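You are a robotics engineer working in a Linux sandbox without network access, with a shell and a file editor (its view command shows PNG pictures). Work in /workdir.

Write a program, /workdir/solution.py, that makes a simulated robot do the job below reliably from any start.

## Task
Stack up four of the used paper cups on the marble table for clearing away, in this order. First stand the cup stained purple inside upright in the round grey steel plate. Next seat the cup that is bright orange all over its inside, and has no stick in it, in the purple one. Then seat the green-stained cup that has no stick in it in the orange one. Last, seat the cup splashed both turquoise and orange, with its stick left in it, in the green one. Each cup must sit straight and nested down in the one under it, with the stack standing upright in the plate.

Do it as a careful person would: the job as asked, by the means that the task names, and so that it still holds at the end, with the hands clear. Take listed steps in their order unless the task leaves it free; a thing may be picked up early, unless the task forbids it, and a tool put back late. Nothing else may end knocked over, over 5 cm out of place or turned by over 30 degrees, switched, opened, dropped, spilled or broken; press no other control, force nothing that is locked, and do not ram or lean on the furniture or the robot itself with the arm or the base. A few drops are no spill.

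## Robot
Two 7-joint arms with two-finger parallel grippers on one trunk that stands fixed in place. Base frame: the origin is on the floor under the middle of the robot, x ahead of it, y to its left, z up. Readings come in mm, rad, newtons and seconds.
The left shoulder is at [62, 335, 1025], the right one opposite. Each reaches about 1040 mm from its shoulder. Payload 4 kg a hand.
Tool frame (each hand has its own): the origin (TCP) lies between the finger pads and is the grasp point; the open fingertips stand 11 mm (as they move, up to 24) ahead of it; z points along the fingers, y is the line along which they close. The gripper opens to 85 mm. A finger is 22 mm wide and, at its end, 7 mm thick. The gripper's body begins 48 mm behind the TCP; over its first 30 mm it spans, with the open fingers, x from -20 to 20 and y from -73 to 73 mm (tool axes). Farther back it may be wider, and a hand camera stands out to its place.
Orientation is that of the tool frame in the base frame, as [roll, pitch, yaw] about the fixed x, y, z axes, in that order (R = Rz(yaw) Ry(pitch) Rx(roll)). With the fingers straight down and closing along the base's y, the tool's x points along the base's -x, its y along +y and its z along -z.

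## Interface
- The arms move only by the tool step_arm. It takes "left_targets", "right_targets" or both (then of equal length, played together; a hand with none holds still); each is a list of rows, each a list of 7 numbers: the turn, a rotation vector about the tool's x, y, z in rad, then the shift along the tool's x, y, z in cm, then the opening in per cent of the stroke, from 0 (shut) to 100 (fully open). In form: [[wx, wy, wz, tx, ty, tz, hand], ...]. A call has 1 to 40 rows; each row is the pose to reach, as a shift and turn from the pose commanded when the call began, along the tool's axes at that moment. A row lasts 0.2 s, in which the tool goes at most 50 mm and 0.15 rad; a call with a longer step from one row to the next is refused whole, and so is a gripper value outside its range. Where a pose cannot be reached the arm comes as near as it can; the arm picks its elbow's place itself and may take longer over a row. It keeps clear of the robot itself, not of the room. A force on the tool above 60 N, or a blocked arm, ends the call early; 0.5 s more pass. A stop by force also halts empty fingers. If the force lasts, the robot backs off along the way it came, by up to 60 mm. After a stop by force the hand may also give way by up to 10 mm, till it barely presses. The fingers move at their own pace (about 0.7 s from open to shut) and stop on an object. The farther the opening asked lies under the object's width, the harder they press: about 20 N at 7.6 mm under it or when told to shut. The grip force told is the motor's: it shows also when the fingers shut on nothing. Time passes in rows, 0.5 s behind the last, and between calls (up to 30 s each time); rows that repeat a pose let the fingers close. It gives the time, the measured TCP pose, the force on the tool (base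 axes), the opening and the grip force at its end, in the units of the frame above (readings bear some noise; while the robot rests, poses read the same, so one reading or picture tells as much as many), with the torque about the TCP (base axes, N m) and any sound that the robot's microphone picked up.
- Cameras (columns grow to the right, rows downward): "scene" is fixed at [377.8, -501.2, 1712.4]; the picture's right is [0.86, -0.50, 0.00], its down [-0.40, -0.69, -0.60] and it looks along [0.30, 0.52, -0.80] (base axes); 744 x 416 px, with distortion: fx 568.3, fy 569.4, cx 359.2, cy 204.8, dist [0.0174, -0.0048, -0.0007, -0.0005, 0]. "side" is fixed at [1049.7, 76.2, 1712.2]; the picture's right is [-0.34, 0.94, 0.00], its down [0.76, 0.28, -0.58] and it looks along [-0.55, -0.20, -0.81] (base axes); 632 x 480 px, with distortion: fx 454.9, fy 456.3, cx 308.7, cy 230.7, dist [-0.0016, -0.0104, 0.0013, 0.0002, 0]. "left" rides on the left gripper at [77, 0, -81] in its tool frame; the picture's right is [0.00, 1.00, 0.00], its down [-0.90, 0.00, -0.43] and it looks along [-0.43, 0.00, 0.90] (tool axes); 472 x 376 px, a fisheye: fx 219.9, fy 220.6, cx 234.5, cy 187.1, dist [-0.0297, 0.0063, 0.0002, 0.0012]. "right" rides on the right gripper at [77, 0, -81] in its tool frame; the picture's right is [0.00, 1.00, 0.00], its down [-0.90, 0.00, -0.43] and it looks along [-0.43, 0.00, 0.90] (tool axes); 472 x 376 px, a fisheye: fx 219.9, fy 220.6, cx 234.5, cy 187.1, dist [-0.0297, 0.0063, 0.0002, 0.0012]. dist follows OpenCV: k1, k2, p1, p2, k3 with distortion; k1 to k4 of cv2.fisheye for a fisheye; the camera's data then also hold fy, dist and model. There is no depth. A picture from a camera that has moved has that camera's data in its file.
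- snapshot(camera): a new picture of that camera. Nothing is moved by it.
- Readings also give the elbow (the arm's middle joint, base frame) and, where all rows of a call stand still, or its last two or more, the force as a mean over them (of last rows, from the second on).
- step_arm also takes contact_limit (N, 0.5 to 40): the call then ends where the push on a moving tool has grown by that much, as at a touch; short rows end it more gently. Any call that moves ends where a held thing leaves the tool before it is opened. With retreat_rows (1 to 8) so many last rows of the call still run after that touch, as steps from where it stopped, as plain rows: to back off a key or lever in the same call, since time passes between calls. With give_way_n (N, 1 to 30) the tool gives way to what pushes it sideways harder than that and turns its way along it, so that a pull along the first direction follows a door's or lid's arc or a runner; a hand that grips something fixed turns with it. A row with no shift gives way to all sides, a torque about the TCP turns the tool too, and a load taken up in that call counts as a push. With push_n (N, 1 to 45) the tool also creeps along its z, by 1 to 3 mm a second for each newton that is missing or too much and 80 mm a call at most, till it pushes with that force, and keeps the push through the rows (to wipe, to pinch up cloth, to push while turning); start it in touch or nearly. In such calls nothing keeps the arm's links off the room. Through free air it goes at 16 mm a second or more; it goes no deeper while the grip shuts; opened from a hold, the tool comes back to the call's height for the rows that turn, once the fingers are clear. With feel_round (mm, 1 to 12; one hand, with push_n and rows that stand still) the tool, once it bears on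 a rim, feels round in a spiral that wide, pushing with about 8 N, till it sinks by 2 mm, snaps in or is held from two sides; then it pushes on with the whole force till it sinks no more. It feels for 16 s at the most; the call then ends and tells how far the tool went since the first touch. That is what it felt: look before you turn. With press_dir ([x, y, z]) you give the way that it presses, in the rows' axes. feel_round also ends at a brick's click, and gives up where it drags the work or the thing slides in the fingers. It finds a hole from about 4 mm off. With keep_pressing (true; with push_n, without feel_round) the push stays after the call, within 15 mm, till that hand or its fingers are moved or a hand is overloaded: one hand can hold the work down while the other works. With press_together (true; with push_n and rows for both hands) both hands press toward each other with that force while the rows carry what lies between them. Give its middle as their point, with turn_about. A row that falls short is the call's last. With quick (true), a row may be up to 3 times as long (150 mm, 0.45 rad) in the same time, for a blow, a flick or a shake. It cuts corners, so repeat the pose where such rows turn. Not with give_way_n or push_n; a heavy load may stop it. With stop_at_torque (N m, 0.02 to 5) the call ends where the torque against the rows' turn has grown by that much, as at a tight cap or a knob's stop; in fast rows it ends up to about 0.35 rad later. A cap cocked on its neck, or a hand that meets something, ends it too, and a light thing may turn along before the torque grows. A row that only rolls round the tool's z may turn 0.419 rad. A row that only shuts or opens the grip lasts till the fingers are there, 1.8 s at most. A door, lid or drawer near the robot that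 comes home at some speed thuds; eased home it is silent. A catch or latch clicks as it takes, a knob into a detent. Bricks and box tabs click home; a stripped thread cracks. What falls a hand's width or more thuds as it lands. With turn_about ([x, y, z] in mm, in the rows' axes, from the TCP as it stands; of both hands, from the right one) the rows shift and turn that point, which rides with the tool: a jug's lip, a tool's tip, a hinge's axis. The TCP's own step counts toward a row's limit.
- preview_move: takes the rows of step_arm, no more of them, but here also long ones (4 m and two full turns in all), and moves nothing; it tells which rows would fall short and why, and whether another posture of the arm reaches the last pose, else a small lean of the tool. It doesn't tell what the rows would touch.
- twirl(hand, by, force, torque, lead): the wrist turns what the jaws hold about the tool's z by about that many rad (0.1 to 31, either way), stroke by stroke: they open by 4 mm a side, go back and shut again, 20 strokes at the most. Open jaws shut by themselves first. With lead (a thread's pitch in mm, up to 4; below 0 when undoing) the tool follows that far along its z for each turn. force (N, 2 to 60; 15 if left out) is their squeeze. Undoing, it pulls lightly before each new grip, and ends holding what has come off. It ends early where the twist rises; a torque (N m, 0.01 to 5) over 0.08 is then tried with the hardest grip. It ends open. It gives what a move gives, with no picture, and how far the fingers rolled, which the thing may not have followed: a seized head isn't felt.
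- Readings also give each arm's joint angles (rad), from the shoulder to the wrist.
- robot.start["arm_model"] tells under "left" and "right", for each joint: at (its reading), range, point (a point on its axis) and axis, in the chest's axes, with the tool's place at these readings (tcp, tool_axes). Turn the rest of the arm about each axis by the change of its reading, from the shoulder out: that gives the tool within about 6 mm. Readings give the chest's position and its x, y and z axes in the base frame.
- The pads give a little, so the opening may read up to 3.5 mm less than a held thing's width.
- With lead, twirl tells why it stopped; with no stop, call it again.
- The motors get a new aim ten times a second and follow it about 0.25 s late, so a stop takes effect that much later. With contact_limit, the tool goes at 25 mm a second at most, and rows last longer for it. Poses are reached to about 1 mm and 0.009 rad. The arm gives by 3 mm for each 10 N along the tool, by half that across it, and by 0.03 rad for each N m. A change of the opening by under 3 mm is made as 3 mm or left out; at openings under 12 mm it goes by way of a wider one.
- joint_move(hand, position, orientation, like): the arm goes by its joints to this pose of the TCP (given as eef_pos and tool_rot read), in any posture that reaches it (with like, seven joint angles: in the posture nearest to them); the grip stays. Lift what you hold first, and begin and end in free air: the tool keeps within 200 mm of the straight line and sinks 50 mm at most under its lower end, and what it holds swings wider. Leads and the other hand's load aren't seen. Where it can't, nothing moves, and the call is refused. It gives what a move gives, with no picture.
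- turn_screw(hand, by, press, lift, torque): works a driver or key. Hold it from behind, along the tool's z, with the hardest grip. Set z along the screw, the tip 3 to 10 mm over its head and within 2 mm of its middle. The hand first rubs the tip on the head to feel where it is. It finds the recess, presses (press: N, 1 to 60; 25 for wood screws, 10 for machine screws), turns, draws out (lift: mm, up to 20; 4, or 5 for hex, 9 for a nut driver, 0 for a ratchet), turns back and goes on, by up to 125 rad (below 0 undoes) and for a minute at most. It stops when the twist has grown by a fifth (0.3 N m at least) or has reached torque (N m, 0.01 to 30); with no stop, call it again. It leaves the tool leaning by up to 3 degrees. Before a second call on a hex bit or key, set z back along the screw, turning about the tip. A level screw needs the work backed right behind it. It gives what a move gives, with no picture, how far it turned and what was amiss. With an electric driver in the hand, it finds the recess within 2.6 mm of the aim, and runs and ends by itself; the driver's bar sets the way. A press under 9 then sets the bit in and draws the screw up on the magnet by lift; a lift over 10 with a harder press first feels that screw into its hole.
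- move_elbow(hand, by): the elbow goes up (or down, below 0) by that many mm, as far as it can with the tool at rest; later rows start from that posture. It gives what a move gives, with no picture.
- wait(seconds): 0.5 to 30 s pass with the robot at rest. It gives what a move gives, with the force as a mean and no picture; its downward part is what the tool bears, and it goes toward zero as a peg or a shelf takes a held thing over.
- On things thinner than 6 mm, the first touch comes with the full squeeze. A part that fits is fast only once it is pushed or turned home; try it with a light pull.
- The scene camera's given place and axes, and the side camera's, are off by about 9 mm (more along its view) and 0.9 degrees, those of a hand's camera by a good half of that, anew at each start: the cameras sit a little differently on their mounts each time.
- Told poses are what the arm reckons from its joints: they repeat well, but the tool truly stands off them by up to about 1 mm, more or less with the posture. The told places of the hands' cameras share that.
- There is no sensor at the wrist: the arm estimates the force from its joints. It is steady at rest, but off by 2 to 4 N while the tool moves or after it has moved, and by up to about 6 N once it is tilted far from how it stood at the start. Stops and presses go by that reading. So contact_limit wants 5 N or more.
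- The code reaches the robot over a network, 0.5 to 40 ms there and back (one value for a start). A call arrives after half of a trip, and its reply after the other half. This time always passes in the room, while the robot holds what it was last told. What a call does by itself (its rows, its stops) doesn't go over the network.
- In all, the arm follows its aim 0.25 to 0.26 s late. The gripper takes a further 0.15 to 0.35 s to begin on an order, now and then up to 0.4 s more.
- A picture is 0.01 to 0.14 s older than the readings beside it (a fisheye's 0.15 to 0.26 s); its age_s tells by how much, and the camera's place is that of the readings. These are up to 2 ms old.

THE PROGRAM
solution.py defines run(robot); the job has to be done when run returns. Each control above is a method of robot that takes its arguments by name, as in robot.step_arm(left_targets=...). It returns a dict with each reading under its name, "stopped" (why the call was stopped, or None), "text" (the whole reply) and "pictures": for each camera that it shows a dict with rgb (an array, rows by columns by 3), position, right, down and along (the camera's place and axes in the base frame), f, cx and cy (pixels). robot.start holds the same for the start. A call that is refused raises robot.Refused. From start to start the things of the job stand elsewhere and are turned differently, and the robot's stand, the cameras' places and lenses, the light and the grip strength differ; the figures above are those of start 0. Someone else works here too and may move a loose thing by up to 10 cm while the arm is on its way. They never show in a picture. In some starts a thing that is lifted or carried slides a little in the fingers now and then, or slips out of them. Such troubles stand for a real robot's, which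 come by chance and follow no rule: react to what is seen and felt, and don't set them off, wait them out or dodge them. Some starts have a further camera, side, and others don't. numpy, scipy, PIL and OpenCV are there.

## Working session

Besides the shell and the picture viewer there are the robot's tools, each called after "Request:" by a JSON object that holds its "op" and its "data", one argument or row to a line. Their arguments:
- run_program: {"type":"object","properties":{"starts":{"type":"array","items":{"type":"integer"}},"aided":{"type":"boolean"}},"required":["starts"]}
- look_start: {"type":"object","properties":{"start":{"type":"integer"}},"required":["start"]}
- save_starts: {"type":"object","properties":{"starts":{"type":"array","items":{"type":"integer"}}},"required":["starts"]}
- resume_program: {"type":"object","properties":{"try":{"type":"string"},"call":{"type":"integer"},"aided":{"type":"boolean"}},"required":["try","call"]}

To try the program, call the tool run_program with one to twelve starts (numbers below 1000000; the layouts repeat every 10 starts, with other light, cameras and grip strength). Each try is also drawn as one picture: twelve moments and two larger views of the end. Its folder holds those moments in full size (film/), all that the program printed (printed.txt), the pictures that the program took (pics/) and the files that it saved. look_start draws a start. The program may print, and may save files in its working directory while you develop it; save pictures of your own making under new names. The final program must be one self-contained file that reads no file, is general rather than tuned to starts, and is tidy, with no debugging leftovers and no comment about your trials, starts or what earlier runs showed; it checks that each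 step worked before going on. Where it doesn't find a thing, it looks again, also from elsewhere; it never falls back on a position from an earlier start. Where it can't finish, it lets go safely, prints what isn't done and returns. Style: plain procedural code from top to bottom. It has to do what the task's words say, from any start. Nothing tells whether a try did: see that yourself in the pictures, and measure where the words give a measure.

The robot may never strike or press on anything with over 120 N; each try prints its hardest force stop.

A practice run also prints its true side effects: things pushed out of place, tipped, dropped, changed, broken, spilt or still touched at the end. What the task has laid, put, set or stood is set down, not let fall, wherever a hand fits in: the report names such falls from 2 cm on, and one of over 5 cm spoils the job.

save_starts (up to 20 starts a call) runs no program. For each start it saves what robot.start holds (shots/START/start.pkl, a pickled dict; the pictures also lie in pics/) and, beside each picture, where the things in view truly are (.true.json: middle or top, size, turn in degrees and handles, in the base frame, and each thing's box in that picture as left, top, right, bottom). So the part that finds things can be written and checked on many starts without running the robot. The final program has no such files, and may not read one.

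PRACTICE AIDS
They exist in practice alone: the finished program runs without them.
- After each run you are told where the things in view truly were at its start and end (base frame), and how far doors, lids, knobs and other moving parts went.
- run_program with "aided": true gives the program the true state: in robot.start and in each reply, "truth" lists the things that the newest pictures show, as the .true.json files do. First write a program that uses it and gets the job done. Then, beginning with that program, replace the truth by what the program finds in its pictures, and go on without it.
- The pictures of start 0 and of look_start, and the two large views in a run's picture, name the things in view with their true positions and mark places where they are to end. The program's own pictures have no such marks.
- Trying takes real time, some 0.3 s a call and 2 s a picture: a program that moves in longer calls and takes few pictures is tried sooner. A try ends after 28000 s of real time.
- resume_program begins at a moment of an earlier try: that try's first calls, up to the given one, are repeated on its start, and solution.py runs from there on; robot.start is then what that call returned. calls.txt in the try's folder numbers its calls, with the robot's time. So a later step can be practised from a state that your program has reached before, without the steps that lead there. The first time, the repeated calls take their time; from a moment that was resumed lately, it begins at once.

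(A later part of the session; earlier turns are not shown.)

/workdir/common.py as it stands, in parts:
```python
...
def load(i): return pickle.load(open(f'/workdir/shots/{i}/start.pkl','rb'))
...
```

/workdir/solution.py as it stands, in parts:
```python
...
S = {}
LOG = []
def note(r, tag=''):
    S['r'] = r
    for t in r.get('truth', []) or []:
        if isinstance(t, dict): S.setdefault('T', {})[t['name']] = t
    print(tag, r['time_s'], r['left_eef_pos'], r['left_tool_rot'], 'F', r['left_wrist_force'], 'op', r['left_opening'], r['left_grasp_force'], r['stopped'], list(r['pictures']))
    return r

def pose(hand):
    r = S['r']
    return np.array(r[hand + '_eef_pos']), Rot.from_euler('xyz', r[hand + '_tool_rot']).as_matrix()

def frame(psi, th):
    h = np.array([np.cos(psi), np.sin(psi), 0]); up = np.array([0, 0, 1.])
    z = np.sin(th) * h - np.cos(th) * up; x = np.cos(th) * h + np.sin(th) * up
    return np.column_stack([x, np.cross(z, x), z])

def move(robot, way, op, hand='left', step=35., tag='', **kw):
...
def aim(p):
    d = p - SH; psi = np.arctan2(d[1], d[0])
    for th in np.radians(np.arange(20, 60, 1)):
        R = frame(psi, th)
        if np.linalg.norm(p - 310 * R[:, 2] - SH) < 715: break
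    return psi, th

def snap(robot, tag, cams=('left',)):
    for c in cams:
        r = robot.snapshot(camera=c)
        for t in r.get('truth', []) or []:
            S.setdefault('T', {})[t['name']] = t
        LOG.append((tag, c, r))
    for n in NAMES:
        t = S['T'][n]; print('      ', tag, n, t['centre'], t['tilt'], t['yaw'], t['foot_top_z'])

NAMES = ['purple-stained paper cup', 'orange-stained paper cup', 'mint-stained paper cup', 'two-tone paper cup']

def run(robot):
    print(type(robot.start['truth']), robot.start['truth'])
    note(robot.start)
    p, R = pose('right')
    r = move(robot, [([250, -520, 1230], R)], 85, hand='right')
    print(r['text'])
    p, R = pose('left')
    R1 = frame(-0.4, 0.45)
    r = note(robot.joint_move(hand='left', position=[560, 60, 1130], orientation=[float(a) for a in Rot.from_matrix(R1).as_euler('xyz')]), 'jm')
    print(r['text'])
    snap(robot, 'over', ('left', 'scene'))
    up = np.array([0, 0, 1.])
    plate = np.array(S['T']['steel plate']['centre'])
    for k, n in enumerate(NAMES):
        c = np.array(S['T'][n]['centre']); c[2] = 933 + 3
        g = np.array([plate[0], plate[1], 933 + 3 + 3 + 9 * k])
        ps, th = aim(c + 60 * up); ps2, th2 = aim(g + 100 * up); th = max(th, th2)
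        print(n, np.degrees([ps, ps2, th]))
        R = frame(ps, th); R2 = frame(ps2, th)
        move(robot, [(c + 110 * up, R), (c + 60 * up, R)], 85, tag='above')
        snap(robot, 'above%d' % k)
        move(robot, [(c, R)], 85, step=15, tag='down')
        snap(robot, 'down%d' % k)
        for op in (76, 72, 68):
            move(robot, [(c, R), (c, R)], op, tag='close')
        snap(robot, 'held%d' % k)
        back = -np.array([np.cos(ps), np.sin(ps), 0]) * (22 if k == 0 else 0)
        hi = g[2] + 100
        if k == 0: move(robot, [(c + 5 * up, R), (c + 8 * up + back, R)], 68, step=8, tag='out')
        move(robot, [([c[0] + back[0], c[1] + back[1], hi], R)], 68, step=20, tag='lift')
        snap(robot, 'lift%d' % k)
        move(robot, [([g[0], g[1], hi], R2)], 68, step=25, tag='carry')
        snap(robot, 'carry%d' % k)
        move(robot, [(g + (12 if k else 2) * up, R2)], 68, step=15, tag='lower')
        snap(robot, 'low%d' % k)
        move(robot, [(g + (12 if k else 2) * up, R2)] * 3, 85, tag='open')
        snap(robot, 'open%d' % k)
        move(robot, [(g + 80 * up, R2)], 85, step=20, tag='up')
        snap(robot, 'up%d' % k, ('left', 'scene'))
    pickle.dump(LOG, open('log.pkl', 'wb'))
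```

```bash
cd /workdir && ls runs/002_start0 runs/002_start0/* | head -40 && cut -c1-230 runs/002_start0/printed.txt | grep -v -E "^ +(above|down|lift|carry|over)" | awk 'NR>1' | grep -v -E "(0|1) (mint|two)|0 orange|2 two" | head -130
```

```text
runs/002_start0/calls.txt
runs/002_start0/film.png
runs/002_start0/log.pkl
runs/002_start0/printed.txt
runs/002_start0/solution.py

runs/002_start0:
calls.txt
film
film.png
log.pkl
pics
printed.txt
solution.py

runs/002_start0/film:
00_0s.png
01_10s.png
02_16s.png
03_27s.png
04_35s.png
05_40s.png
06_48s.png
07_53s.png
08_65s.png
09_77s.png
10_83s.png
11_83s.png

runs/002_start0/pics:
000_left.json
000_left.png
000_right.json
000_right.png
000_scene.json
000_scene.png
000_side.json
000_side.png
004_left.json
004_left.png
 0.0 [453.1, 77.0, 1124.5] [-3.141, 0.0, 3.141] F [0.0, 0.0, 0.0] op 85.3 0.1 None ['scene', 'right', 'left', 'side']
 2.4 [453.0, 76.9, 1124.6] [-3.141, 0.0, 3.141] F [0.4, 1.1, 0.2] op 85.3 0.1 None []
time_s: 2.4
left_eef_pos: [453.0, 76.9, 1124.6]
left_tool_rot: [-3.141, 0.0, 3.141]
left_wrist_force: [0.4, 1.1, 0.2]
left_wrist_torque: [-0.08, 0.07, -0.03]
left_opening: 85.3
left_grasp_force: 0.1
left_joint angles: [0.347, 0.401, -0.374, 1.131, 0.143, 1.635, 2.457]
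left_elbow: [214.3, 279.9, 1413.1]
right_eef_pos: [253.8, -497.8, 1228.0]
right_tool_rot: [-3.14, 0.004, 3.138]
right_wrist_force: [-1.3, 0.8, -2.2]
right_wrist_torque: [-0.04, -0.19, -0.08]
right_opening: 85.3
right_grasp_force: 0.1
right_joint angles: [1.131, -0.538, 0.899, 1.395, 0.471, 2.051, 3.061]
right_elbow: [-23.0, -524.0, 1389.0]
right hand out of reach, approached as far as the arm can: row 9 (row 9: joint 6, 7 at its end (1 is at the shoulder); short by 23.0 mm and 0.0 rad)
right joints allow a turn about the tool's z of: [6.283, 0.0]
chest position: [-0.1, -0.0, 1024.9]
chest axes: [[1.0, -0.0001, 0.0], [0.0001, 1.0, 0.0], [0.0, 0.0, 1.0]]
jm 10.0 [559.6, 59.9, 1130.4] [3.138, -0.447, -0.394] F [-0.4, -0.3, -0.6] op 85.3 0.0 None []
time_s: 10.0
left_eef_pos: [559.6, 59.9, 1130.4]
left_tool_rot: [3.138, -0.447, -0.394]
left_wrist_force: [-0.4, -0.3, -0.6]
left_wrist_torque: [-0.03, -0.11, -0.06]
left_opening: 85.3
left_grasp_force: 0.0
left_joint angles: [0.904, 0.309, 0.553, 1.351, -0.18, 1.08, 0.035]
left_elbow: [145.9, 230.9, 1424.9]
right_eef_pos: [254.2, -497.5, 1228.0]
right_tool_rot: [-3.136, 0.004, 3.136]
right_wrist_force: [0.1, 1.4, 0.8]
right_wrist_torque: [-0.07, 0.05, -0.04]
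right_opening: 85.3
right_grasp_force: 0.1
right_joint angles: [1.131, -0.536, 0.897, 1.395, 0.473, 2.051, 3.06]
right_elbow: [-23.0, -524.0, 1389.0]
chest position: [0.0, -0.0, 1024.9]
chest axes: [[1.0, 0.0, 0.0], [0.0, 1.0, 0.0], [0.0, 0.0, 1.0]]
purple-stained paper cup [-29.7617603  -19.37030702  33.        ]
above 13.7 [794.1, -83.2, 994.5] [-3.14, -0.578, -0.522] F [0.9, -1.0, 0.1] op 85.3 0.0 None []
down 15.8 [792.6, -83.4, 937.3] [-3.14, -0.579, -0.522] F [2.7, -0.9, 0.8] op 85.3 0.1 None []
close 17.2 [793.0, -83.3, 936.0] [-3.14, -0.571, -0.522] F [1.2, -1.6, 0.7] op 76.5 0.0 None []
close 18.6 [792.9, -83.3, 936.1] [-3.14, -0.579, -0.522] F [1.5, -1.4, 0.5] op 72.4 0.2 None []
close 20.1 [792.9, -83.2, 936.5] [-3.14, -0.579, -0.522] F [1.3, -1.3, 1.4] op 71.7 7.1 None []
       held0 purple-stained paper cup [794.0, -83.0, 892.0] 0 -90.0 [850.0, 933.0]
out 21.6 [773.8, -71.9, 944.1] [-3.14, -0.571, -0.513] F [1.3, -0.1, -1.7] op 71.7 6.3 None []
lift 23.1 [773.7, -71.6, 1038.0] [3.135, -0.571, -0.517] F [1.9, 0.6, -1.0] op 71.7 6.4 None []
carry 25.1 [793.4, 78.0, 1040.9] [3.138, -0.581, -0.342] F [0.4, 0.0, -1.9] op 71.7 6.5 None []
lower 27.0 [793.4, 79.1, 939.9] [3.14, -0.581, -0.333] F [0.3, -1.4, 0.7] op 71.7 6.2 None []
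       low0 purple-stained paper cup [794.0, 79.0, 896.0] 1 -80.0 [853.0, 938.0]
open 28.1 [792.9, 77.6, 941.0] [3.141, -0.572, -0.335] F [0.1, -0.2, 0.0] op 85.3 0.1 None []
       open0 purple-stained paper cup [793.0, 78.0, 895.0] 1 -80.0 [853.0, 938.0]
up 29.5 [793.2, 77.7, 1019.8] [-3.134, -0.576, -0.344] F [-0.2, 0.1, -0.3] op 85.3 0.1 None []
       up0 purple-stained paper cup [793.0, 78.0, 895.0] 1 -80.0 [853.0, 938.0]
orange-stained paper cup [-45.47905054 -19.37030702  34.        ]
above 32.9 [654.2, -268.9, 996.0] [3.138, -0.598, -0.794] F [0.6, -0.5, 0.4] op 85.3 0.2 None []
down 34.6 [655.1, -266.8, 935.0] [-3.136, -0.593, -0.799] F [1.5, -0.9, 0.5] op 85.3 0.1 None []
close 35.5 [655.4, -268.0, 937.3] [3.138, -0.593, -0.789] F [1.0, -0.8, -0.5] op 76.5 0.1 None []
close 36.4 [654.0, -267.8, 935.1] [3.138, -0.592, -0.789] F [1.5, 0.1, -0.6] op 72.4 0.0 None []
close 38.0 [655.2, -268.0, 937.0] [3.14, -0.593, -0.8] F [2.3, 0.6, 1.7] op 71.1 6.0 None []
       held1 purple-stained paper cup [793.0, 78.0, 895.0] 1 -80.0 [853.0, 938.0]
       held1 orange-stained paper cup [656.0, -267.0, 892.0] 1 132.0 [850.0, 934.0]
lift 39.8 [654.9, -267.9, 1047.0] [-3.14, -0.59, -0.792] F [0.2, -0.4, -0.6] op 71.1 5.9 None []
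carry 43.5 [792.1, 77.7, 1048.7] [-3.138, -0.597, -0.341] F [1.1, -0.1, 0.1] op 71.1 5.8 None []
lower 45.2 [793.7, 77.5, 963.4] [-3.14, -0.602, -0.34] F [0.8, 1.5, 3.3] op 71.1 5.9 None []
       low1 purple-stained paper cup [795.0, 78.0, 895.0] 1 -80.0 [853.0, 937.0]
       low1 orange-stained paper cup [794.0, 78.0, 919.0] 1 158.0 [877.0, 962.0]
open 46.4 [792.8, 77.9, 957.1] [3.135, -0.588, -0.326] F [0.2, -0.8, -0.9] op 85.3 0.1 None []
       open1 purple-stained paper cup [795.0, 78.0, 896.0] 1 -80.0 [853.0, 938.0]
       open1 orange-stained paper cup [794.0, 78.0, 919.0] 1 158.0 [877.0, 962.0]
up 47.7 [792.8, 78.9, 1027.7] [-3.138, -0.588, -0.342] F [0.2, -1.3, -0.7] op 85.3 0.0 None []
       up1 purple-stained paper cup [795.0, 78.0, 896.0] 1 -80.0 [853.0, 938.0]
       up1 orange-stained paper cup [794.0, 78.0, 919.0] 1 158.0 [877.0, 962.0]
mint-stained paper cup [-36.70924204 -19.37030702  26.        ]
above 50.1 [690.2, -135.2, 997.2] [-3.14, -0.454, -0.648] F [-0.7, -0.1, -1.0] op 85.3 0.1 None []
down 51.8 [691.0, -133.8, 934.8] [-3.14, -0.452, -0.637] F [0.0, -0.5, 0.5] op 85.3 0.1 None []
close 53.3 [691.5, -133.8, 936.0] [-3.14, -0.454, -0.639] F [0.7, 0.6, 0.1] op 76.5 0.1 None []
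close 54.7 [691.5, -133.7, 936.1] [3.133, -0.454, -0.642] F [-0.3, 0.2, -0.8] op 72.4 0.2 None []
close 56.1 [690.8, -134.8, 935.9] [-3.14, -0.454, -0.639] F [-0.3, -0.1, -1.1] op 68.3 0.0 None []
       held2 purple-stained paper cup [795.0, 78.0, 896.0] 1 -80.0 [853.0, 938.0]
       held2 orange-stained paper cup [794.0, 78.0, 919.0] 1 158.0 [877.0, 962.0]
       held2 mint-stained paper cup [616.0, -163.0, 892.0] 0 112.0 [850.0, 933.0]
lift 58.1 [690.4, -133.6, 1056.8] [-3.138, -0.457, -0.639] F [-0.1, -0.8, 0.1] op 68.3 0.0 None []
carry 60.8 [793.5, 77.9, 1057.0] [3.138, -0.454, -0.344] F [-0.2, -0.6, -0.4] op 68.3 0.1 None []
lower 62.5 [792.9, 75.1, 978.7] [3.136, -0.464, -0.338] F [-0.2, -0.2, 8.5] op 70.0 3.0 None []
       low2 purple-stained paper cup [794.0, 77.0, 896.0] 2 -80.0 [853.0, 939.0]
       low2 orange-stained paper cup [793.0, 76.0, 920.0] 3 158.0 [876.0, 963.0]
       low2 mint-stained paper cup [616.0, -163.0, 892.0] 0 112.0 [850.0, 933.0]
open 63.7 [793.7, 77.6, 971.4] [3.131, -0.456, -0.328] F [1.2, -0.9, 10.8] op 86.7 1.7 None []
       open2 purple-stained paper cup [793.0, 77.0, 896.0] 3 -79.0 [852.0, 941.0]
       open2 orange-stained paper cup [791.0, 76.0, 920.0] 4 159.0 [875.0, 965.0]
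       open2 mint-stained paper cup [616.0, -163.0, 892.0] 0 112.0 [850.0, 933.0]
up 65.2 [793.0, 80.1, 1024.9] [-3.121, -0.44, -0.342] F [0.6, -0.8, 0.0] op 84.7 0.2 None []
       up2 purple-stained paper cup [796.0, 80.0, 896.0] 1 -79.0 [853.0, 938.0]
       up2 orange-stained paper cup [795.0, 80.0, 920.0] 1 159.0 [877.0, 962.0]
       up2 mint-stained paper cup [616.0, -163.0, 892.0] 0 112.0 [850.0, 933.0]
two-tone paper cup [-36.4343347  -19.37030702  26.        ]
above 67.8 [569.8, -39.2, 996.2] [-3.14, -0.452, -0.642] F [-2.0, 1.1, 0.0] op 85.3 0.1 None []
down 69.3 [569.5, -40.4, 935.5] [-3.14, -0.457, -0.633] F [0.7, 0.6, 0.9] op 84.7 0.1 None []
close 70.8 [570.1, -39.9, 936.5] [3.136, -0.455, -0.637] F [1.9, 0.2, 0.8] op 76.2 0.1 None []
close 71.7 [570.1, -39.9, 936.5] [-3.138, -0.454, -0.641] F [1.2, -0.2, 0.0] op 72.1 0.1 None []
close 72.6 [569.9, -39.7, 935.8] [-3.138, -0.454, -0.632] F [0.9, -0.5, 1.3] op 70.0 3.3 None []
       held3 purple-stained paper cup [796.0, 80.0, 896.0] 1 -79.0 [853.0, 938.0]
       held3 orange-stained paper cup [795.0, 80.0, 920.0] 1 159.0 [877.0, 962.0]
       held3 mint-stained paper cup [616.0, -163.0, 892.0] 0 112.0 [850.0, 933.0]
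       held3 two-tone paper cup [570.0, -40.0, 892.0] 0 -90.0 [850.0, 933.0]
lift 74.6 [570.4, -39.3, 1066.4] [3.136, -0.454, -0.635] F [0.8, -0.1, -0.7] op 70.0 3.2 None []
carry 77.3 [793.0, 77.0, 1065.1] [3.135, -0.45, -0.34] F [0.4, 1.1, 0.2] op 70.0 3.4 None []
lower 79.6 [793.1, 78.1, 980.6] [-3.138, -0.457, -0.335] F [-0.9, -0.6, 2.1] op 70.0 2.7 stopped in row 6 (left hand): the held thing left the tool; the commanded pose is now the measured one []
       low3 purple-stained paper cup [796.0, 77.0, 895.0] 1 -76.0 [853.0, 938.0]
       low3 orange-stained paper cup [795.0, 77.0, 920.0] 1 162.0 [877.0, 962.0]
       low3 mint-stained paper cup [616.0, -163.0, 892.0] 0 112.0 [850.0, 933.0]
       low3 two-tone paper cup [796.0, 78.0, 953.0] 3 -73.0 [909.0, 997.0]
open 80.8 [792.6, 78.2, 977.5] [-3.138, -0.457, -0.335] F [1.7, -1.2, 0.6] op 85.3 0.1 None []
       open3 purple-stained paper cup [796.0, 77.0, 896.0] 1 -76.0 [853.0, 938.0]
       open3 orange-stained paper cup [795.0, 77.0, 920.0] 1 162.0 [877.0, 962.0]
       open3 mint-stained paper cup [616.0, -163.0, 892.0] 0 112.0 [850.0, 933.0]
       open3 two-tone paper cup [796.0, 78.0, 953.0] 3 -74.0 [909.0, 997.0]
up 82.9 [793.9, 78.0, 1045.7] [3.14, -0.454, -0.342] F [0.9, 0.5, 0.8] op 85.3 0.1 None []
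       up3 purple-stained paper cup [796.0, 77.0, 896.0] 1 -76.0 [853.0, 938.0]
       up3 orange-stained paper cup [795.0, 77.0, 920.0] 1 162.0 [877.0, 962.0]
       up3 mint-stained paper cup [616.0, -163.0, 892.0] 0 112.0 [850.0, 933.0]
       up3 two-tone paper cup [796.0, 78.0, 953.0] 3 -74.0 [909.0, 997.0]
```

View /workdir/runs/002_start0/film.png

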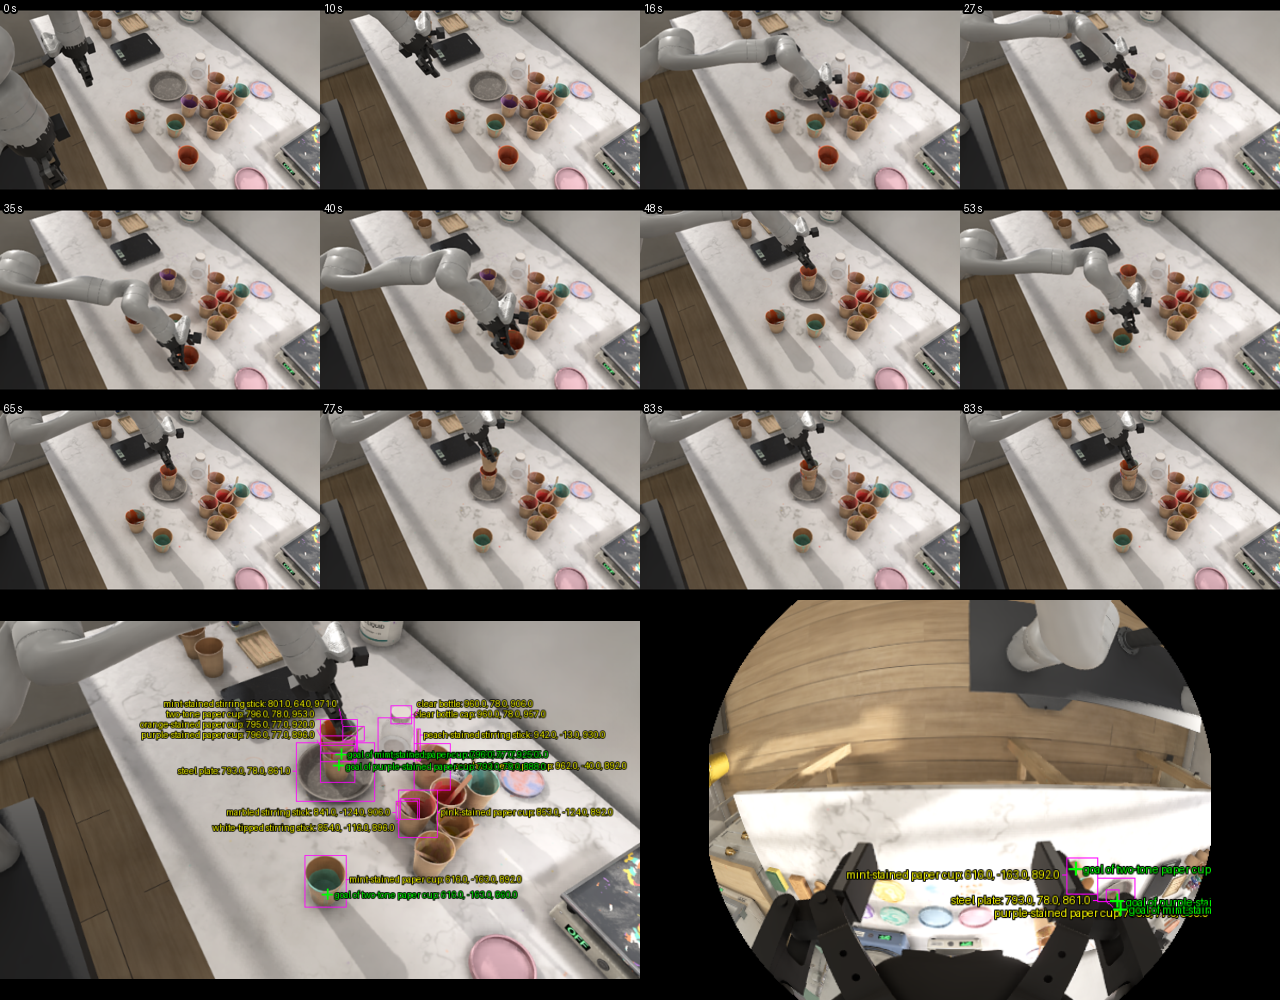

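```bash
cd /workdir && cat > sheet.py <<'EOF'
import sys, pickle, numpy as np, cv2
def sheet(ims, cols, path='/workdir/view/a.png'):
    h=max(i.shape[0] for i in ims); w=max(i.shape[1] for i in ims)
    ims=[np.pad(i,((0,h-i.shape[0]),(0,w-i.shape[1]),(0,0))) for i in ims]
    while len(ims)%cols: ims.append(np.zeros_like(ims[0]))
    cv2.imwrite(path,np.vstack([np.hstack(ims[j:j+cols]) for j in range(0,len(ims),cols)])[:,:,::-1])
def label(im,t):
    im=np.ascontiguousarray(im).copy(); cv2.putText(im,t,(4,16),0,0.55,(0,0,0),3); cv2.putText(im,t,(4,16),0,0.55,(255,255,0),1); return im
EOF
python3 -c "
from sheet import *
L=pickle.load(open('runs/002_start0/log.pkl','rb'))
print(L[0][2].keys())
want=['over','above0','down0','held0','carry0','up0','carry1','up1','above3','held3','carry3','up3']
sheet([label(r['pictures']['left']['rgb'],t) for t,c,r in L if c=='left' and t in want],3)
"; head -12 runs/002_start0/calls.txt | cut -c1-200
```

```text
dict_keys(['stopped', 'text', 'taken', 'truth', 'pictures'])
1 2.4 s step_arm
2 10.0 s joint_move
3 10.0 s snapshot
4 10.1 s snapshot
5 13.7 s step_arm
6 13.7 s snapshot
7 15.8 s step_arm
8 15.8 s snapshot
9 17.2 s step_arm
10 18.6 s step_arm
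11 20.1 s step_arm
12 20.1 s snapshot
```

View /workdir/view/a.png

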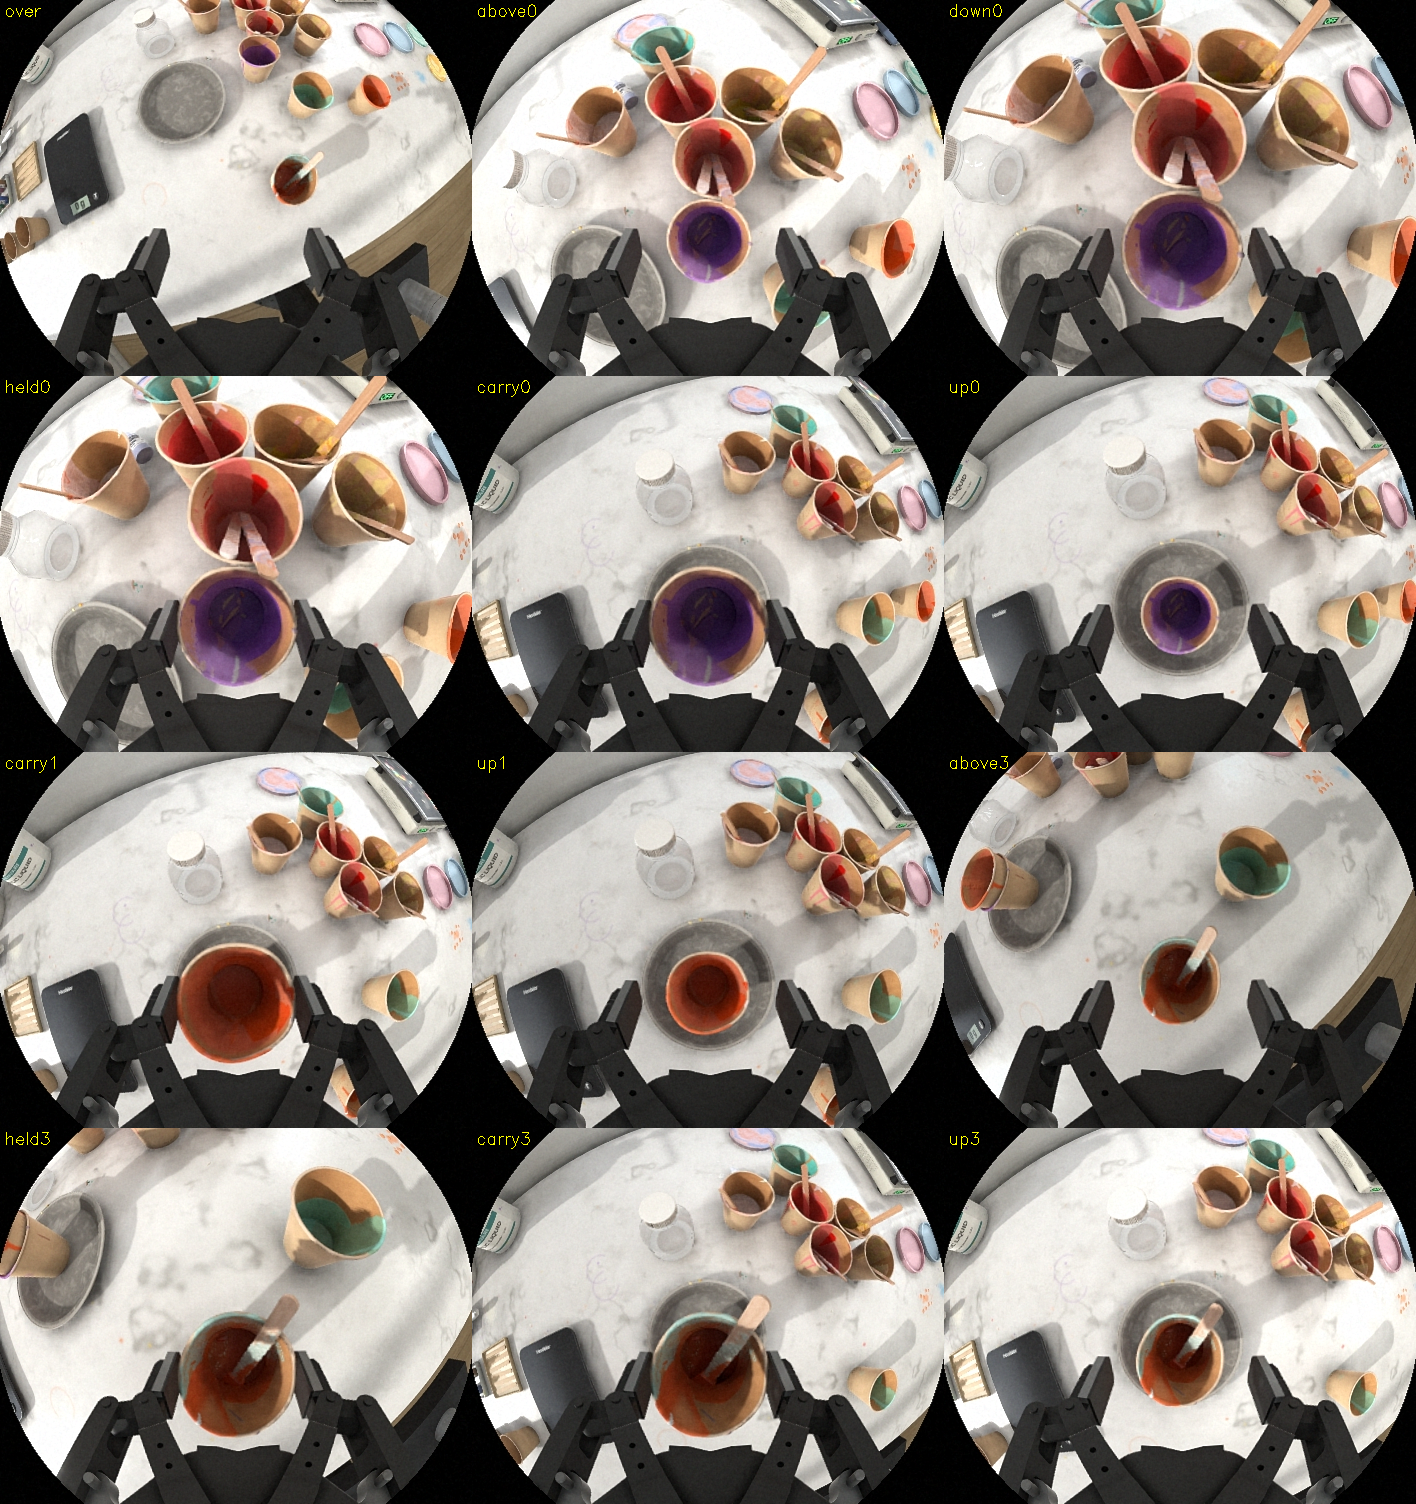

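```bash
cd /workdir && python3 - <<'EOF'
s=open('solution.py').read()
head=s[:s.index('def run(robot):')]
head=head.replace("""    for n in NAMES:
        t = S['T'][n]; print('      ', tag, n, t['centre'], t['tilt'], t['yaw'], t['foot_top_z'])
""","""    print('      ', tag, ' | '.join('%s %s t%d y%d' % (n[:3], [int(v) for v in S['T'][n]['centre']], S['T'][n]['tilt'], S['T'][n]['yaw']) for n in NAMES))
""").replace(", list(r['pictures']))",")")
open('exp_head.py','w').write(head)
open('solution.py','w').write(head+'''
def run(robot):
    try: body(robot)
    finally: pickle.dump(LOG, open('log.pkl', 'wb'))

def body(robot):
    note(robot.start)
    p, R = pose('right')
    r = move(robot, [([300, -430, 1230], R)], 85, hand='right')
    R1 = frame(-0.4, 0.45)
    r = note(robot.joint_move(hand='left', position=[600, 40, 1150], orientation=[float(a) for a in Rot.from_matrix(R1).as_euler('xyz')]), 'jm')
    snap(robot, 'over', ('left', 'scene'))
    up = np.array([0, 0, 1.])
    for k, n in enumerate(NAMES):
        plate = np.array(S['T']['steel plate']['centre'])
        for it in range(3):
            c = np.array(S['T'][n]['centre']); c[2] = 933
            g = np.array([plate[0], plate[1], 936 + 25 * k])
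            ps, th = aim(c + 60 * up); ps2, th2 = aim(g + 100 * up); th = max(th, th2, 0.45)
            R = frame(ps, th); R2 = frame(ps2, th)
            move(robot, [([c[0], c[1], pose('left')[0][2]], R), (c + 70 * up, R)], 85, tag='above')
            snap(robot, 'above%d' % k)
            if np.linalg.norm(np.array(S['T'][n]['centre'])[:2] - c[:2]) < 3: break
        move(robot, [(c, R)], 85, step=15, tag='down')
        move(robot, [(c, R), (c, R)], 65, tag='close')
        snap(robot, 'held%d' % k)
        back = -np.array([np.cos(ps), np.sin(ps), 0]) * (22 if k == 0 else 0)
        hi = g[2] + 85
        if k == 0: move(robot, [(c + 5 * up, R), (c + 8 * up + back, R)], 65, step=8, tag='out')
        move(robot, [([c[0] + back[0], c[1] + back[1], hi + 15], R), ([g[0], g[1], hi + 15], R2)], 65, step=25, tag='carry')
        snap(robot, 'carry%d' % k)
        if S['T'][n]['centre'][2] < hi - 50: return
        t = S['T'][NAMES[k - 1] if k else 'steel plate']; g[:2] = t['centre'][:2]
        if k: g[2] = t['centre'][2] + 41 + 22
        move(robot, [([g[0], g[1], hi + 15], R2), (g + 20 * up, R2)], 65, step=15, tag='lower')
        move(robot, [(g - 3 * up, R2)], 65, step=3, tag='touch', contact_limit=6)
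        snap(robot, 'low%d' % k)
        p, _ = pose('left')
        move(robot, [(p, R2)] * 2, 85, tag='open')
        move(robot, [(p + 30 * up, R2)], 85, tag='up')
        snap(robot, 'open%d' % k)
        if k:
            g[:2] = S['T'][n]['centre'][:2]; g[2] = S['T'][n]['centre'][2] + 41
            for F in (8, 16, 30):
                move(robot, [(g + 32 * up, R2)] * 3, 60, tag='shape')
                move(robot, [(g - 5 * up, R2)], 60, step=2, tag='press', contact_limit=F)
                snap(robot, 'press%d_%d' % (k, F))
        move(robot, [(g + 80 * up, R2)], 85 if not k else 60, step=20, tag='up')
        snap(robot, 'up%d' % k, ('left', 'scene'))
''')
EOF
```

```text
(no output)
```

Request:
{"op": "run_program", "data": {
  "starts": [1,2,3],
  "aided": true
}}

```text
start 1: the program ran to its end; ended at 121 s after 96 calls; force stops 0; side effects: none; picture: runs/003_start1/film.png
truly, at the start (base frame, mm): purple-stained paper cup middle [743.0, 17.0, 892.0], turned -90.0 degrees; steel plate middle [698.0, 211.0, 860.0], turned -24.0 degrees; orange-stained paper cup middle [543.0, -146.0, 892.0], turned 88.0 degrees; cup purple top [743.0, 16.0, 856.0], turned -90.0 degrees; mint-stained paper cup middle [625.0, -35.0, 892.0], turned -160.0 degrees; cup orange top [543.0, -146.0, 856.0], turned 88.0 degrees; two-tone paper cup middle [520.0, 60.0, 892.0], turned -90.0 degrees; cup front top [625.0, -35.0, 857.0], turned -160.0 degrees; mint-stained stirring stick middle [522.0, 45.0, 910.0], turned -60.0 degrees; scale tare button middle [644.0, 415.0, 869.0], slid to -0.0 (shut 0.0, open 2.0)
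truly, at the end (base frame, mm): purple-stained paper cup middle [708.0, 226.0, 895.0], turned -81.0 degrees; steel plate middle [698.0, 211.0, 860.0], turned -24.0 degrees; orange-stained paper cup middle [708.0, 226.0, 916.0], turned 117.0 degrees; cup purple top [708.0, 225.0, 859.0], turned -81.0 degrees; mint-stained paper cup middle [708.0, 225.0, 945.0], turned -139.0 degrees; cup orange top [708.0, 225.0, 881.0], turned 117.0 degrees; two-tone paper cup middle [709.0, 226.0, 972.0], turned -67.0 degrees; cup front top [708.0, 224.0, 910.0], turned -139.0 degrees; mint-stained stirring stick middle [715.0, 211.0, 990.0], turned -42.0 degrees; clear bottle cap middle [910.0, 178.0, 957.0], turned -90.0 degrees; peach-stained stirring stick middle [892.0, 87.0, 930.0], turned 78.0 degrees; clear bottle middle [910.0, 178.0, 906.0], turned -90.0 degrees; scale tare button middle [644.0, 415.0, 869.0], slid to -0.0 (shut 0.0, open 2.0); marbled stirring stick middle [791.0, -24.0, 906.0], turned 157.0 degrees; white-tipped stirring stick middle [804.0, -16.0, 896.0], turned 142.0 degrees; pink-stained paper cup middle [803.0, -24.0, 892.0], turned -90.0 degrees
truly, parts that move: scale tare button slides from 0 (shut) to 2 (open) mm: -0 at the start, -0 to -0 on the way, -0 at the end
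0.189] F [0.9, -1.9, -1.5] op 68.8 17.3 None
       carry3 pur [705, 221, 895] t0 y-73 | ora [705, 221, 916] t0 y124 | min [705, 221, 944] t1 y-135 | two [697, 211, 1066] t1 y-69
lower 101.7 [705.2, 221.5, 1026.0] [3.138, -0.452, -0.189] F [0.6, -2.0, -2.3] op 68.8 16.9 None
touch 103.7 [705.6, 221.6, 1015.9] [3.14, -0.452, -0.187] F [-1.4, -0.4, -2.6] op 69.6 20.5 stopped in row 7 (left hand): the force on the tool changed by as much as was asked; the commanded pose now lies on the row's line, as far along as the tool got
       low3 pur [704, 221, 898] t1 y-80 | ora [704, 221, 919] t1 y118 | min [704, 221, 948] t1 y-141 | two [704, 221, 973] t1 y-69
open 105.2 [705.8, 221.8, 1016.4] [-3.134, -0.45, -0.201] F [-0.4, -0.7, -2.2] op 85.2 0.0 None
up 105.9 [704.7, 221.1, 1045.3] [3.14, -0.447, -0.188] F [1.7, -2.2, -0.2] op 85.2 0.1 None
       open3 pur [706, 223, 895] t0 y-80 | ora [705, 223, 916] t0 y117 | min [706, 222, 945] t1 y-141 | two [706, 223, 971] t1 y-69
shape 107.1 [706.7, 223.4, 1043.8] [3.141, -0.446, -0.197] F [2.5, -1.4, -1.6] op 60.4 0.1 None
press 109.8 [706.9, 223.2, 1034.4] [3.135, -0.457, -0.194] F [2.3, -1.5, 0.7] op 60.4 0.7 stopped in row 11 (left hand): the force on the tool changed by as much as was asked; the commanded pose now lies on the row's line, as far along as the tool got
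       press3_8 pur [706, 222, 895] t1 y-81 | ora [705, 222, 916] t0 y117 | min [706, 222, 945] t1 y-141 | two [706, 222, 971] t1 y-69
shape 111.0 [705.4, 223.0, 1042.6] [-3.135, -0.447, -0.191] F [2.7, -0.1, -3.2] op 60.4 0.1 None
press 114.1 [706.0, 222.6, 1034.9] [3.141, -0.456, -0.191] F [1.6, -1.2, -0.2] op 59.6 0.6 stopped in row 13 (left hand): the force on the tool changed by as much as was asked; the commanded pose now lies on the row's line, as far along as the tool got
       press3_16 pur [707, 223, 895] t0 y-81 | ora [706, 223, 916] t0 y117 | min [706, 222, 945] t1 y-141 | two [707, 223, 971] t1 y-68
shape 115.3 [705.5, 223.3, 1042.8] [-3.141, -0.44, -0.192] F [-0.1, -0.9, -2.1] op 60.0 0.1 None
press 119.5 [708.2, 226.2, 1024.0] [-3.11, -0.47, -0.202] F [-0.8, 2.4, 18.8] op 61.6 5.8 None
       press3_30 pur [709, 227, 895] t2 y-81 | ora [709, 228, 917] t2 y117 | min [710, 228, 945] t4 y-139 | two [711, 230, 972] t4 y-67
up 120.9 [705.3, 221.6, 1074.4] [3.112, -0.431, -0.182] F [0.8, -3.7, -1.6] op 60.0 0.0 None
       up3 pur [708, 226, 895] t0 y-81 | ora [708, 226, 916] t0 y117 | min [708, 225, 945] t2 y-139 | two [709, 226, 972] t2 y-67

start 2: the program ran to its end; ended at 122 s after 96 calls; force stops 0; side effects: none; picture: runs/003_start2/film.png
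truly, at the start (base frame, mm): purple-stained paper cup middle [693.0, 17.0, 892.0], turned -90.0 degrees; steel plate middle [552.0, 270.0, 860.0], turned -9.0 degrees; orange-stained paper cup middle [516.0, -130.0, 892.0], turned 51.0 degrees; cup purple top [693.0, 16.0, 856.0], turned -90.0 degrees; mint-stained paper cup middle [595.0, -16.0, 892.0], turned -90.0 degrees; cup orange top [516.0, -130.0, 856.0], turned 51.0 degrees; two-tone paper cup middle [470.0, 60.0, 892.0], turned -90.0 degrees; cup front top [594.0, -16.0, 857.0], turned -90.0 degrees; mint-stained stirring stick middle [472.0, 45.0, 910.0], turned -60.0 degrees
truly, at the end (base frame, mm): purple-stained paper cup middle [548.0, 297.0, 895.0], turned -63.0 degrees; steel plate middle [552.0, 270.0, 860.0], turned -9.0 degrees; orange-stained paper cup middle [548.0, 297.0, 914.0], turned 99.0 degrees; cup purple top [548.0, 297.0, 859.0], turned -63.0 degrees; mint-stained paper cup middle [548.0, 297.0, 942.0], turned -63.0 degrees; cup orange top [548.0, 297.0, 879.0], turned 99.0 degrees; two-tone paper cup middle [548.0, 297.0, 966.0], turned -63.0 degrees; cup front top [548.0, 297.0, 907.0], turned -63.0 degrees; mint-stained stirring stick middle [557.0, 284.0, 984.0], turned -33.0 degrees; scale tare button middle [594.0, 415.0, 869.0], slid to -0.0 (shut 0.0, open 2.0); scale middle [680.0, 470.0, 859.0], turned -90.0 degrees; clear bottle cap middle [860.0, 178.0, 957.0], turned -90.0 degrees; clear bottle middle [860.0, 178.0, 906.0], turned -90.0 degrees; peach-stained stirring stick middle [842.0, 87.0, 930.0], turned 78.0 degrees; clean paper cup middle [600.0, 650.0, 892.0], turned -80.0 degrees; marbled stirring stick middle [741.0, -24.0, 906.0], turned 157.0 degrees
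truly, parts that move: scale tare button slides from 0 (shut) to 2 (open) mm: -0 at the start, -0 to -0 on the way, -0 at the end
 [552, 272, 1068] t4 y-65
lower 102.5 [546.0, 291.8, 1025.4] [-3.136, -0.448, -0.138] F [-1.9, -1.0, -0.1] op 68.9 14.3 None
touch 104.4 [546.6, 291.7, 1012.8] [3.136, -0.457, -0.133] F [-1.6, -1.3, 2.1] op 68.9 13.9 stopped in row 7 (left hand): the force on the tool changed by as much as was asked; the commanded pose now lies on the row's line, as far along as the tool got
       low3 pur [546, 296, 895] t1 y-62 | ora [546, 296, 915] t1 y100 | min [546, 295, 943] t2 y-62 | two [546, 294, 970] t4 y-65
open 105.3 [546.6, 291.3, 1013.0] [-3.14, -0.445, -0.127] F [-0.7, -0.1, 0.3] op 85.0 0.0 None
up 106.0 [546.2, 292.3, 1043.1] [3.138, -0.452, -0.134] F [-0.9, -1.0, 0.8] op 85.0 0.0 None
       open3 pur [546, 297, 895] t0 y-61 | ora [546, 297, 915] t1 y100 | min [546, 297, 943] t1 y-62 | two [546, 296, 970] t2 y-64
shape 107.7 [546.6, 295.4, 1042.9] [3.141, -0.447, -0.129] F [0.0, -0.8, 0.0] op 60.5 0.1 None
press 110.2 [547.1, 296.1, 1032.9] [-3.133, -0.459, -0.131] F [-2.2, -1.0, 2.2] op 60.5 0.1 stopped in row 10 (left hand): the force on the tool changed by as much as was asked; the commanded pose now lies on the row's line, as far along as the tool got
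       press3_8 pur [547, 297, 895] t0 y-62 | ora [546, 297, 915] t0 y100 | min [547, 297, 943] t0 y-62 | two [547, 297, 969] t1 y-63
shape 111.3 [544.8, 295.6, 1042.3] [3.135, -0.44, -0.133] F [-0.5, 0.4, -0.4] op 60.5 0.1 None
press 114.3 [546.7, 296.9, 1032.4] [-3.141, -0.451, -0.131] F [-2.1, -0.6, 2.7] op 59.8 0.8 stopped in row 13 (left hand): the force on the tool changed by as much as was asked; the commanded pose now lies on the row's line, as far along as the tool got
       press3_16 pur [547, 297, 895] t0 y-62 | ora [547, 297, 915] t1 y100 | min [547, 297, 943] t0 y-62 | two [547, 297, 969] t1 y-63
shape 116.0 [545.2, 295.8, 1042.2] [3.135, -0.447, -0.129] F [-0.5, -0.8, -0.3] op 59.5 0.0 None
press 120.5 [549.6, 296.2, 1029.2] [3.138, -0.473, -0.127] F [-0.5, -0.8, 5.2] op 59.5 1.6 stopped in row 19 (left hand): the force on the tool changed by as much as was asked; the commanded pose now lies on the row's line, as far along as the tool got
       press3_30 pur [549, 298, 895] t1 y-63 | ora [549, 298, 914] t1 y99 | min [550, 298, 942] t1 y-63 | two [550, 298, 966] t1 y-63
up 121.8 [546.1, 295.8, 1088.3] [3.136, -0.447, -0.134] F [-1.3, -0.2, -0.6] op 59.1 0.0 None
       up3 pur [548, 297, 895] t0 y-63 | ora [548, 297, 914] t0 y99 | min [548, 297, 942] t1 y-63 | two [548, 297, 966] t1 y-63

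start 3: the program ran to its end; ended at 128 s after 96 calls; force stops 0; side effects: cup mint tipped; cup purple tipped; cup orange tipped; cup front tipped; picture: runs/003_start3/film.png
truly, at the start (base frame, mm): purple-stained paper cup middle [743.0, 17.0, 892.0], turned -90.0 degrees; steel plate middle [528.0, 226.0, 860.0], turned 157.0 degrees; orange-stained paper cup middle [587.0, -245.0, 892.0], turned 164.0 degrees; cup purple top [743.0, 16.0, 856.0], turned -90.0 degrees; mint-stained paper cup middle [623.0, -47.0, 892.0], turned -1.0 degrees; cup orange top [587.0, -245.0, 856.0], turned 164.0 degrees; two-tone paper cup middle [520.0, 60.0, 892.0], turned -90.0 degrees; cup front top [623.0, -47.0, 857.0], turned -1.0 degrees; mint-stained stirring stick middle [522.0, 45.0, 910.0], turned -60.0 degrees
truly, at the end (base frame, mm): purple-stained paper cup middle [578.0, 66.0, 881.0], turned -30.0 degrees; steel plate middle [528.0, 226.0, 860.0], turned 157.0 degrees; orange-stained paper cup middle [584.0, 43.0, 883.0], turned -164.0 degrees; cup purple top [569.0, 100.0, 876.0], turned -30.0 degrees; mint-stained paper cup middle [463.0, 55.0, 881.0], turned -92.0 degrees; cup orange top [575.0, 77.0, 879.0], turned -164.0 degrees; two-tone paper cup middle [435.0, 55.0, 884.0], turned -130.0 degrees; cup front top [497.0, 54.0, 876.0], turned -92.0 degrees; mint-stained stirring stick middle [415.0, 51.0, 872.0], turned -156.0 degrees; marbled stirring stick middle [791.0, -24.0, 906.0], turned 157.0 degrees; cream-stained stirring stick middle [759.0, -115.0, 903.0], turned 179.0 degrees; white-tipped stirring stick middle [804.0, -16.0, 896.0], turned 142.0 degrees; pink-stained paper cup middle [803.0, -24.0, 892.0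], turned -90.0 degrees; cream-stained paper cup middle [771.0, -120.0, 892.0], turned -90.0 degrees; yellow-stained stirring stick middle [825.0, -121.0, 929.0], turned -83.0 degrees; split stirring stick middle [832.0, -99.0, 899.0], turned 161.0 degrees
truly, parts that move: scale tare button slides from 0 (shut) to 2 (open) mm: -0 at the start, -0 to -0 on the way, -0 at the end
rry 102.8 [527.4, 226.6, 1109.9] [-3.135, -0.452, -0.227] F [0.1, -1.3, -0.5] op 69.2 7.7 None
       carry3 pur [583, 68, 881] t83 y-117 | ora [592, 47, 883] t83 y-157 | min [586, 57, 958] t14 y6 | two [527, 227, 1068] t0 y-71
lower 106.7 [585.7, 56.1, 1042.3] [3.14, -0.454, -0.234] F [0.5, -0.6, -0.5] op 69.2 7.1 None
touch 109.2 [585.5, 56.0, 1023.2] [3.137, -0.445, -0.232] F [-1.1, -0.9, -1.4] op 68.8 7.6 stopped in row 9 (left hand): the force on the tool changed by as much as was asked; the commanded pose now lies on the row's line, as far along as the tool got
       low3 pur [585, 65, 885] t89 y-151 | ora [594, 44, 885] t89 y-156 | min [589, 50, 960] t7 y1 | two [587, 52, 986] t7 y-72
open 110.6 [585.4, 56.3, 1023.5] [3.138, -0.454, -0.225] F [0.2, -0.7, -1.5] op 85.2 0.0 None
up 111.3 [585.5, 55.6, 1053.3] [-3.136, -0.45, -0.231] F [0.7, -0.5, -0.8] op 85.2 0.1 None
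       open3 pur [578, 66, 881] t83 y-30 | ora [584, 43, 883] t83 y-164 | min [466, 53, 881] t82 y-88 | two [439, 52, 884] t82 y-133
shape 113.5 [438.6, 52.2, 957.3] [3.142, -0.445, -0.227] F [1.5, 0.0, -0.9] op 60.5 0.0 None
press 117.8 [440.6, 51.6, 922.7] [3.138, -0.456, -0.228] F [0.1, -1.5, 5.4] op 62.4 3.4 None
       press3_8 pur [578, 66, 881] t83 y-30 | ora [584, 43, 883] t83 y-164 | min [466, 55, 881] t82 y-90 | two [438, 54, 884] t82 y-130
shape 118.5 [437.9, 52.0, 954.3] [3.14, -0.449, -0.232] F [0.8, 0.0, -1.4] op 60.5 0.0 stopped in row 3 (left hand): the held thing left the tool; the commanded pose is now the measured one
press 122.7 [439.8, 51.8, 922.6] [3.14, -0.45, -0.231] F [0.5, 0.0, 4.7] op 62.0 2.5 None
       press3_16 pur [578, 66, 881] t83 y-30 | ora [584, 43, 883] t83 y-164 | min [464, 54, 881] t82 y-91 | two [437, 55, 884] t82 y-131
shape 123.4 [438.4, 53.1, 954.9] [3.141, -0.448, -0.232] F [-0.7, -0.1, -1.6] op 60.5 0.1 stopped in row 3 (left hand): the held thing left the tool; the commanded pose is now the measured one
press 127.5 [439.7, 51.9, 922.5] [3.141, -0.45, -0.231] F [1.2, 0.9, 4.6] op 62.0 3.2 None
       press3_30 pur [578, 66, 881] t83 y-30 | ora [584, 43, 883] t83 y-164 | min [464, 54, 881] t82 y-91 | two [436, 55, 884] t82 y-131
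up 128.5 [439.1, 51.5, 958.3] [3.14, -0.449, -0.234] F [1.3, -1.1, -1.4] op 60.5 0.0 stopped in row 3 (left hand): the held thing left the tool; the commanded pose is now the measured one
       up3 pur [578, 66, 881] t83 y-30 | ora [584, 43, 883] t83 y-164 | min [463, 55, 881] t82 y-92 | two [435, 55, 884] t82 y-130
```

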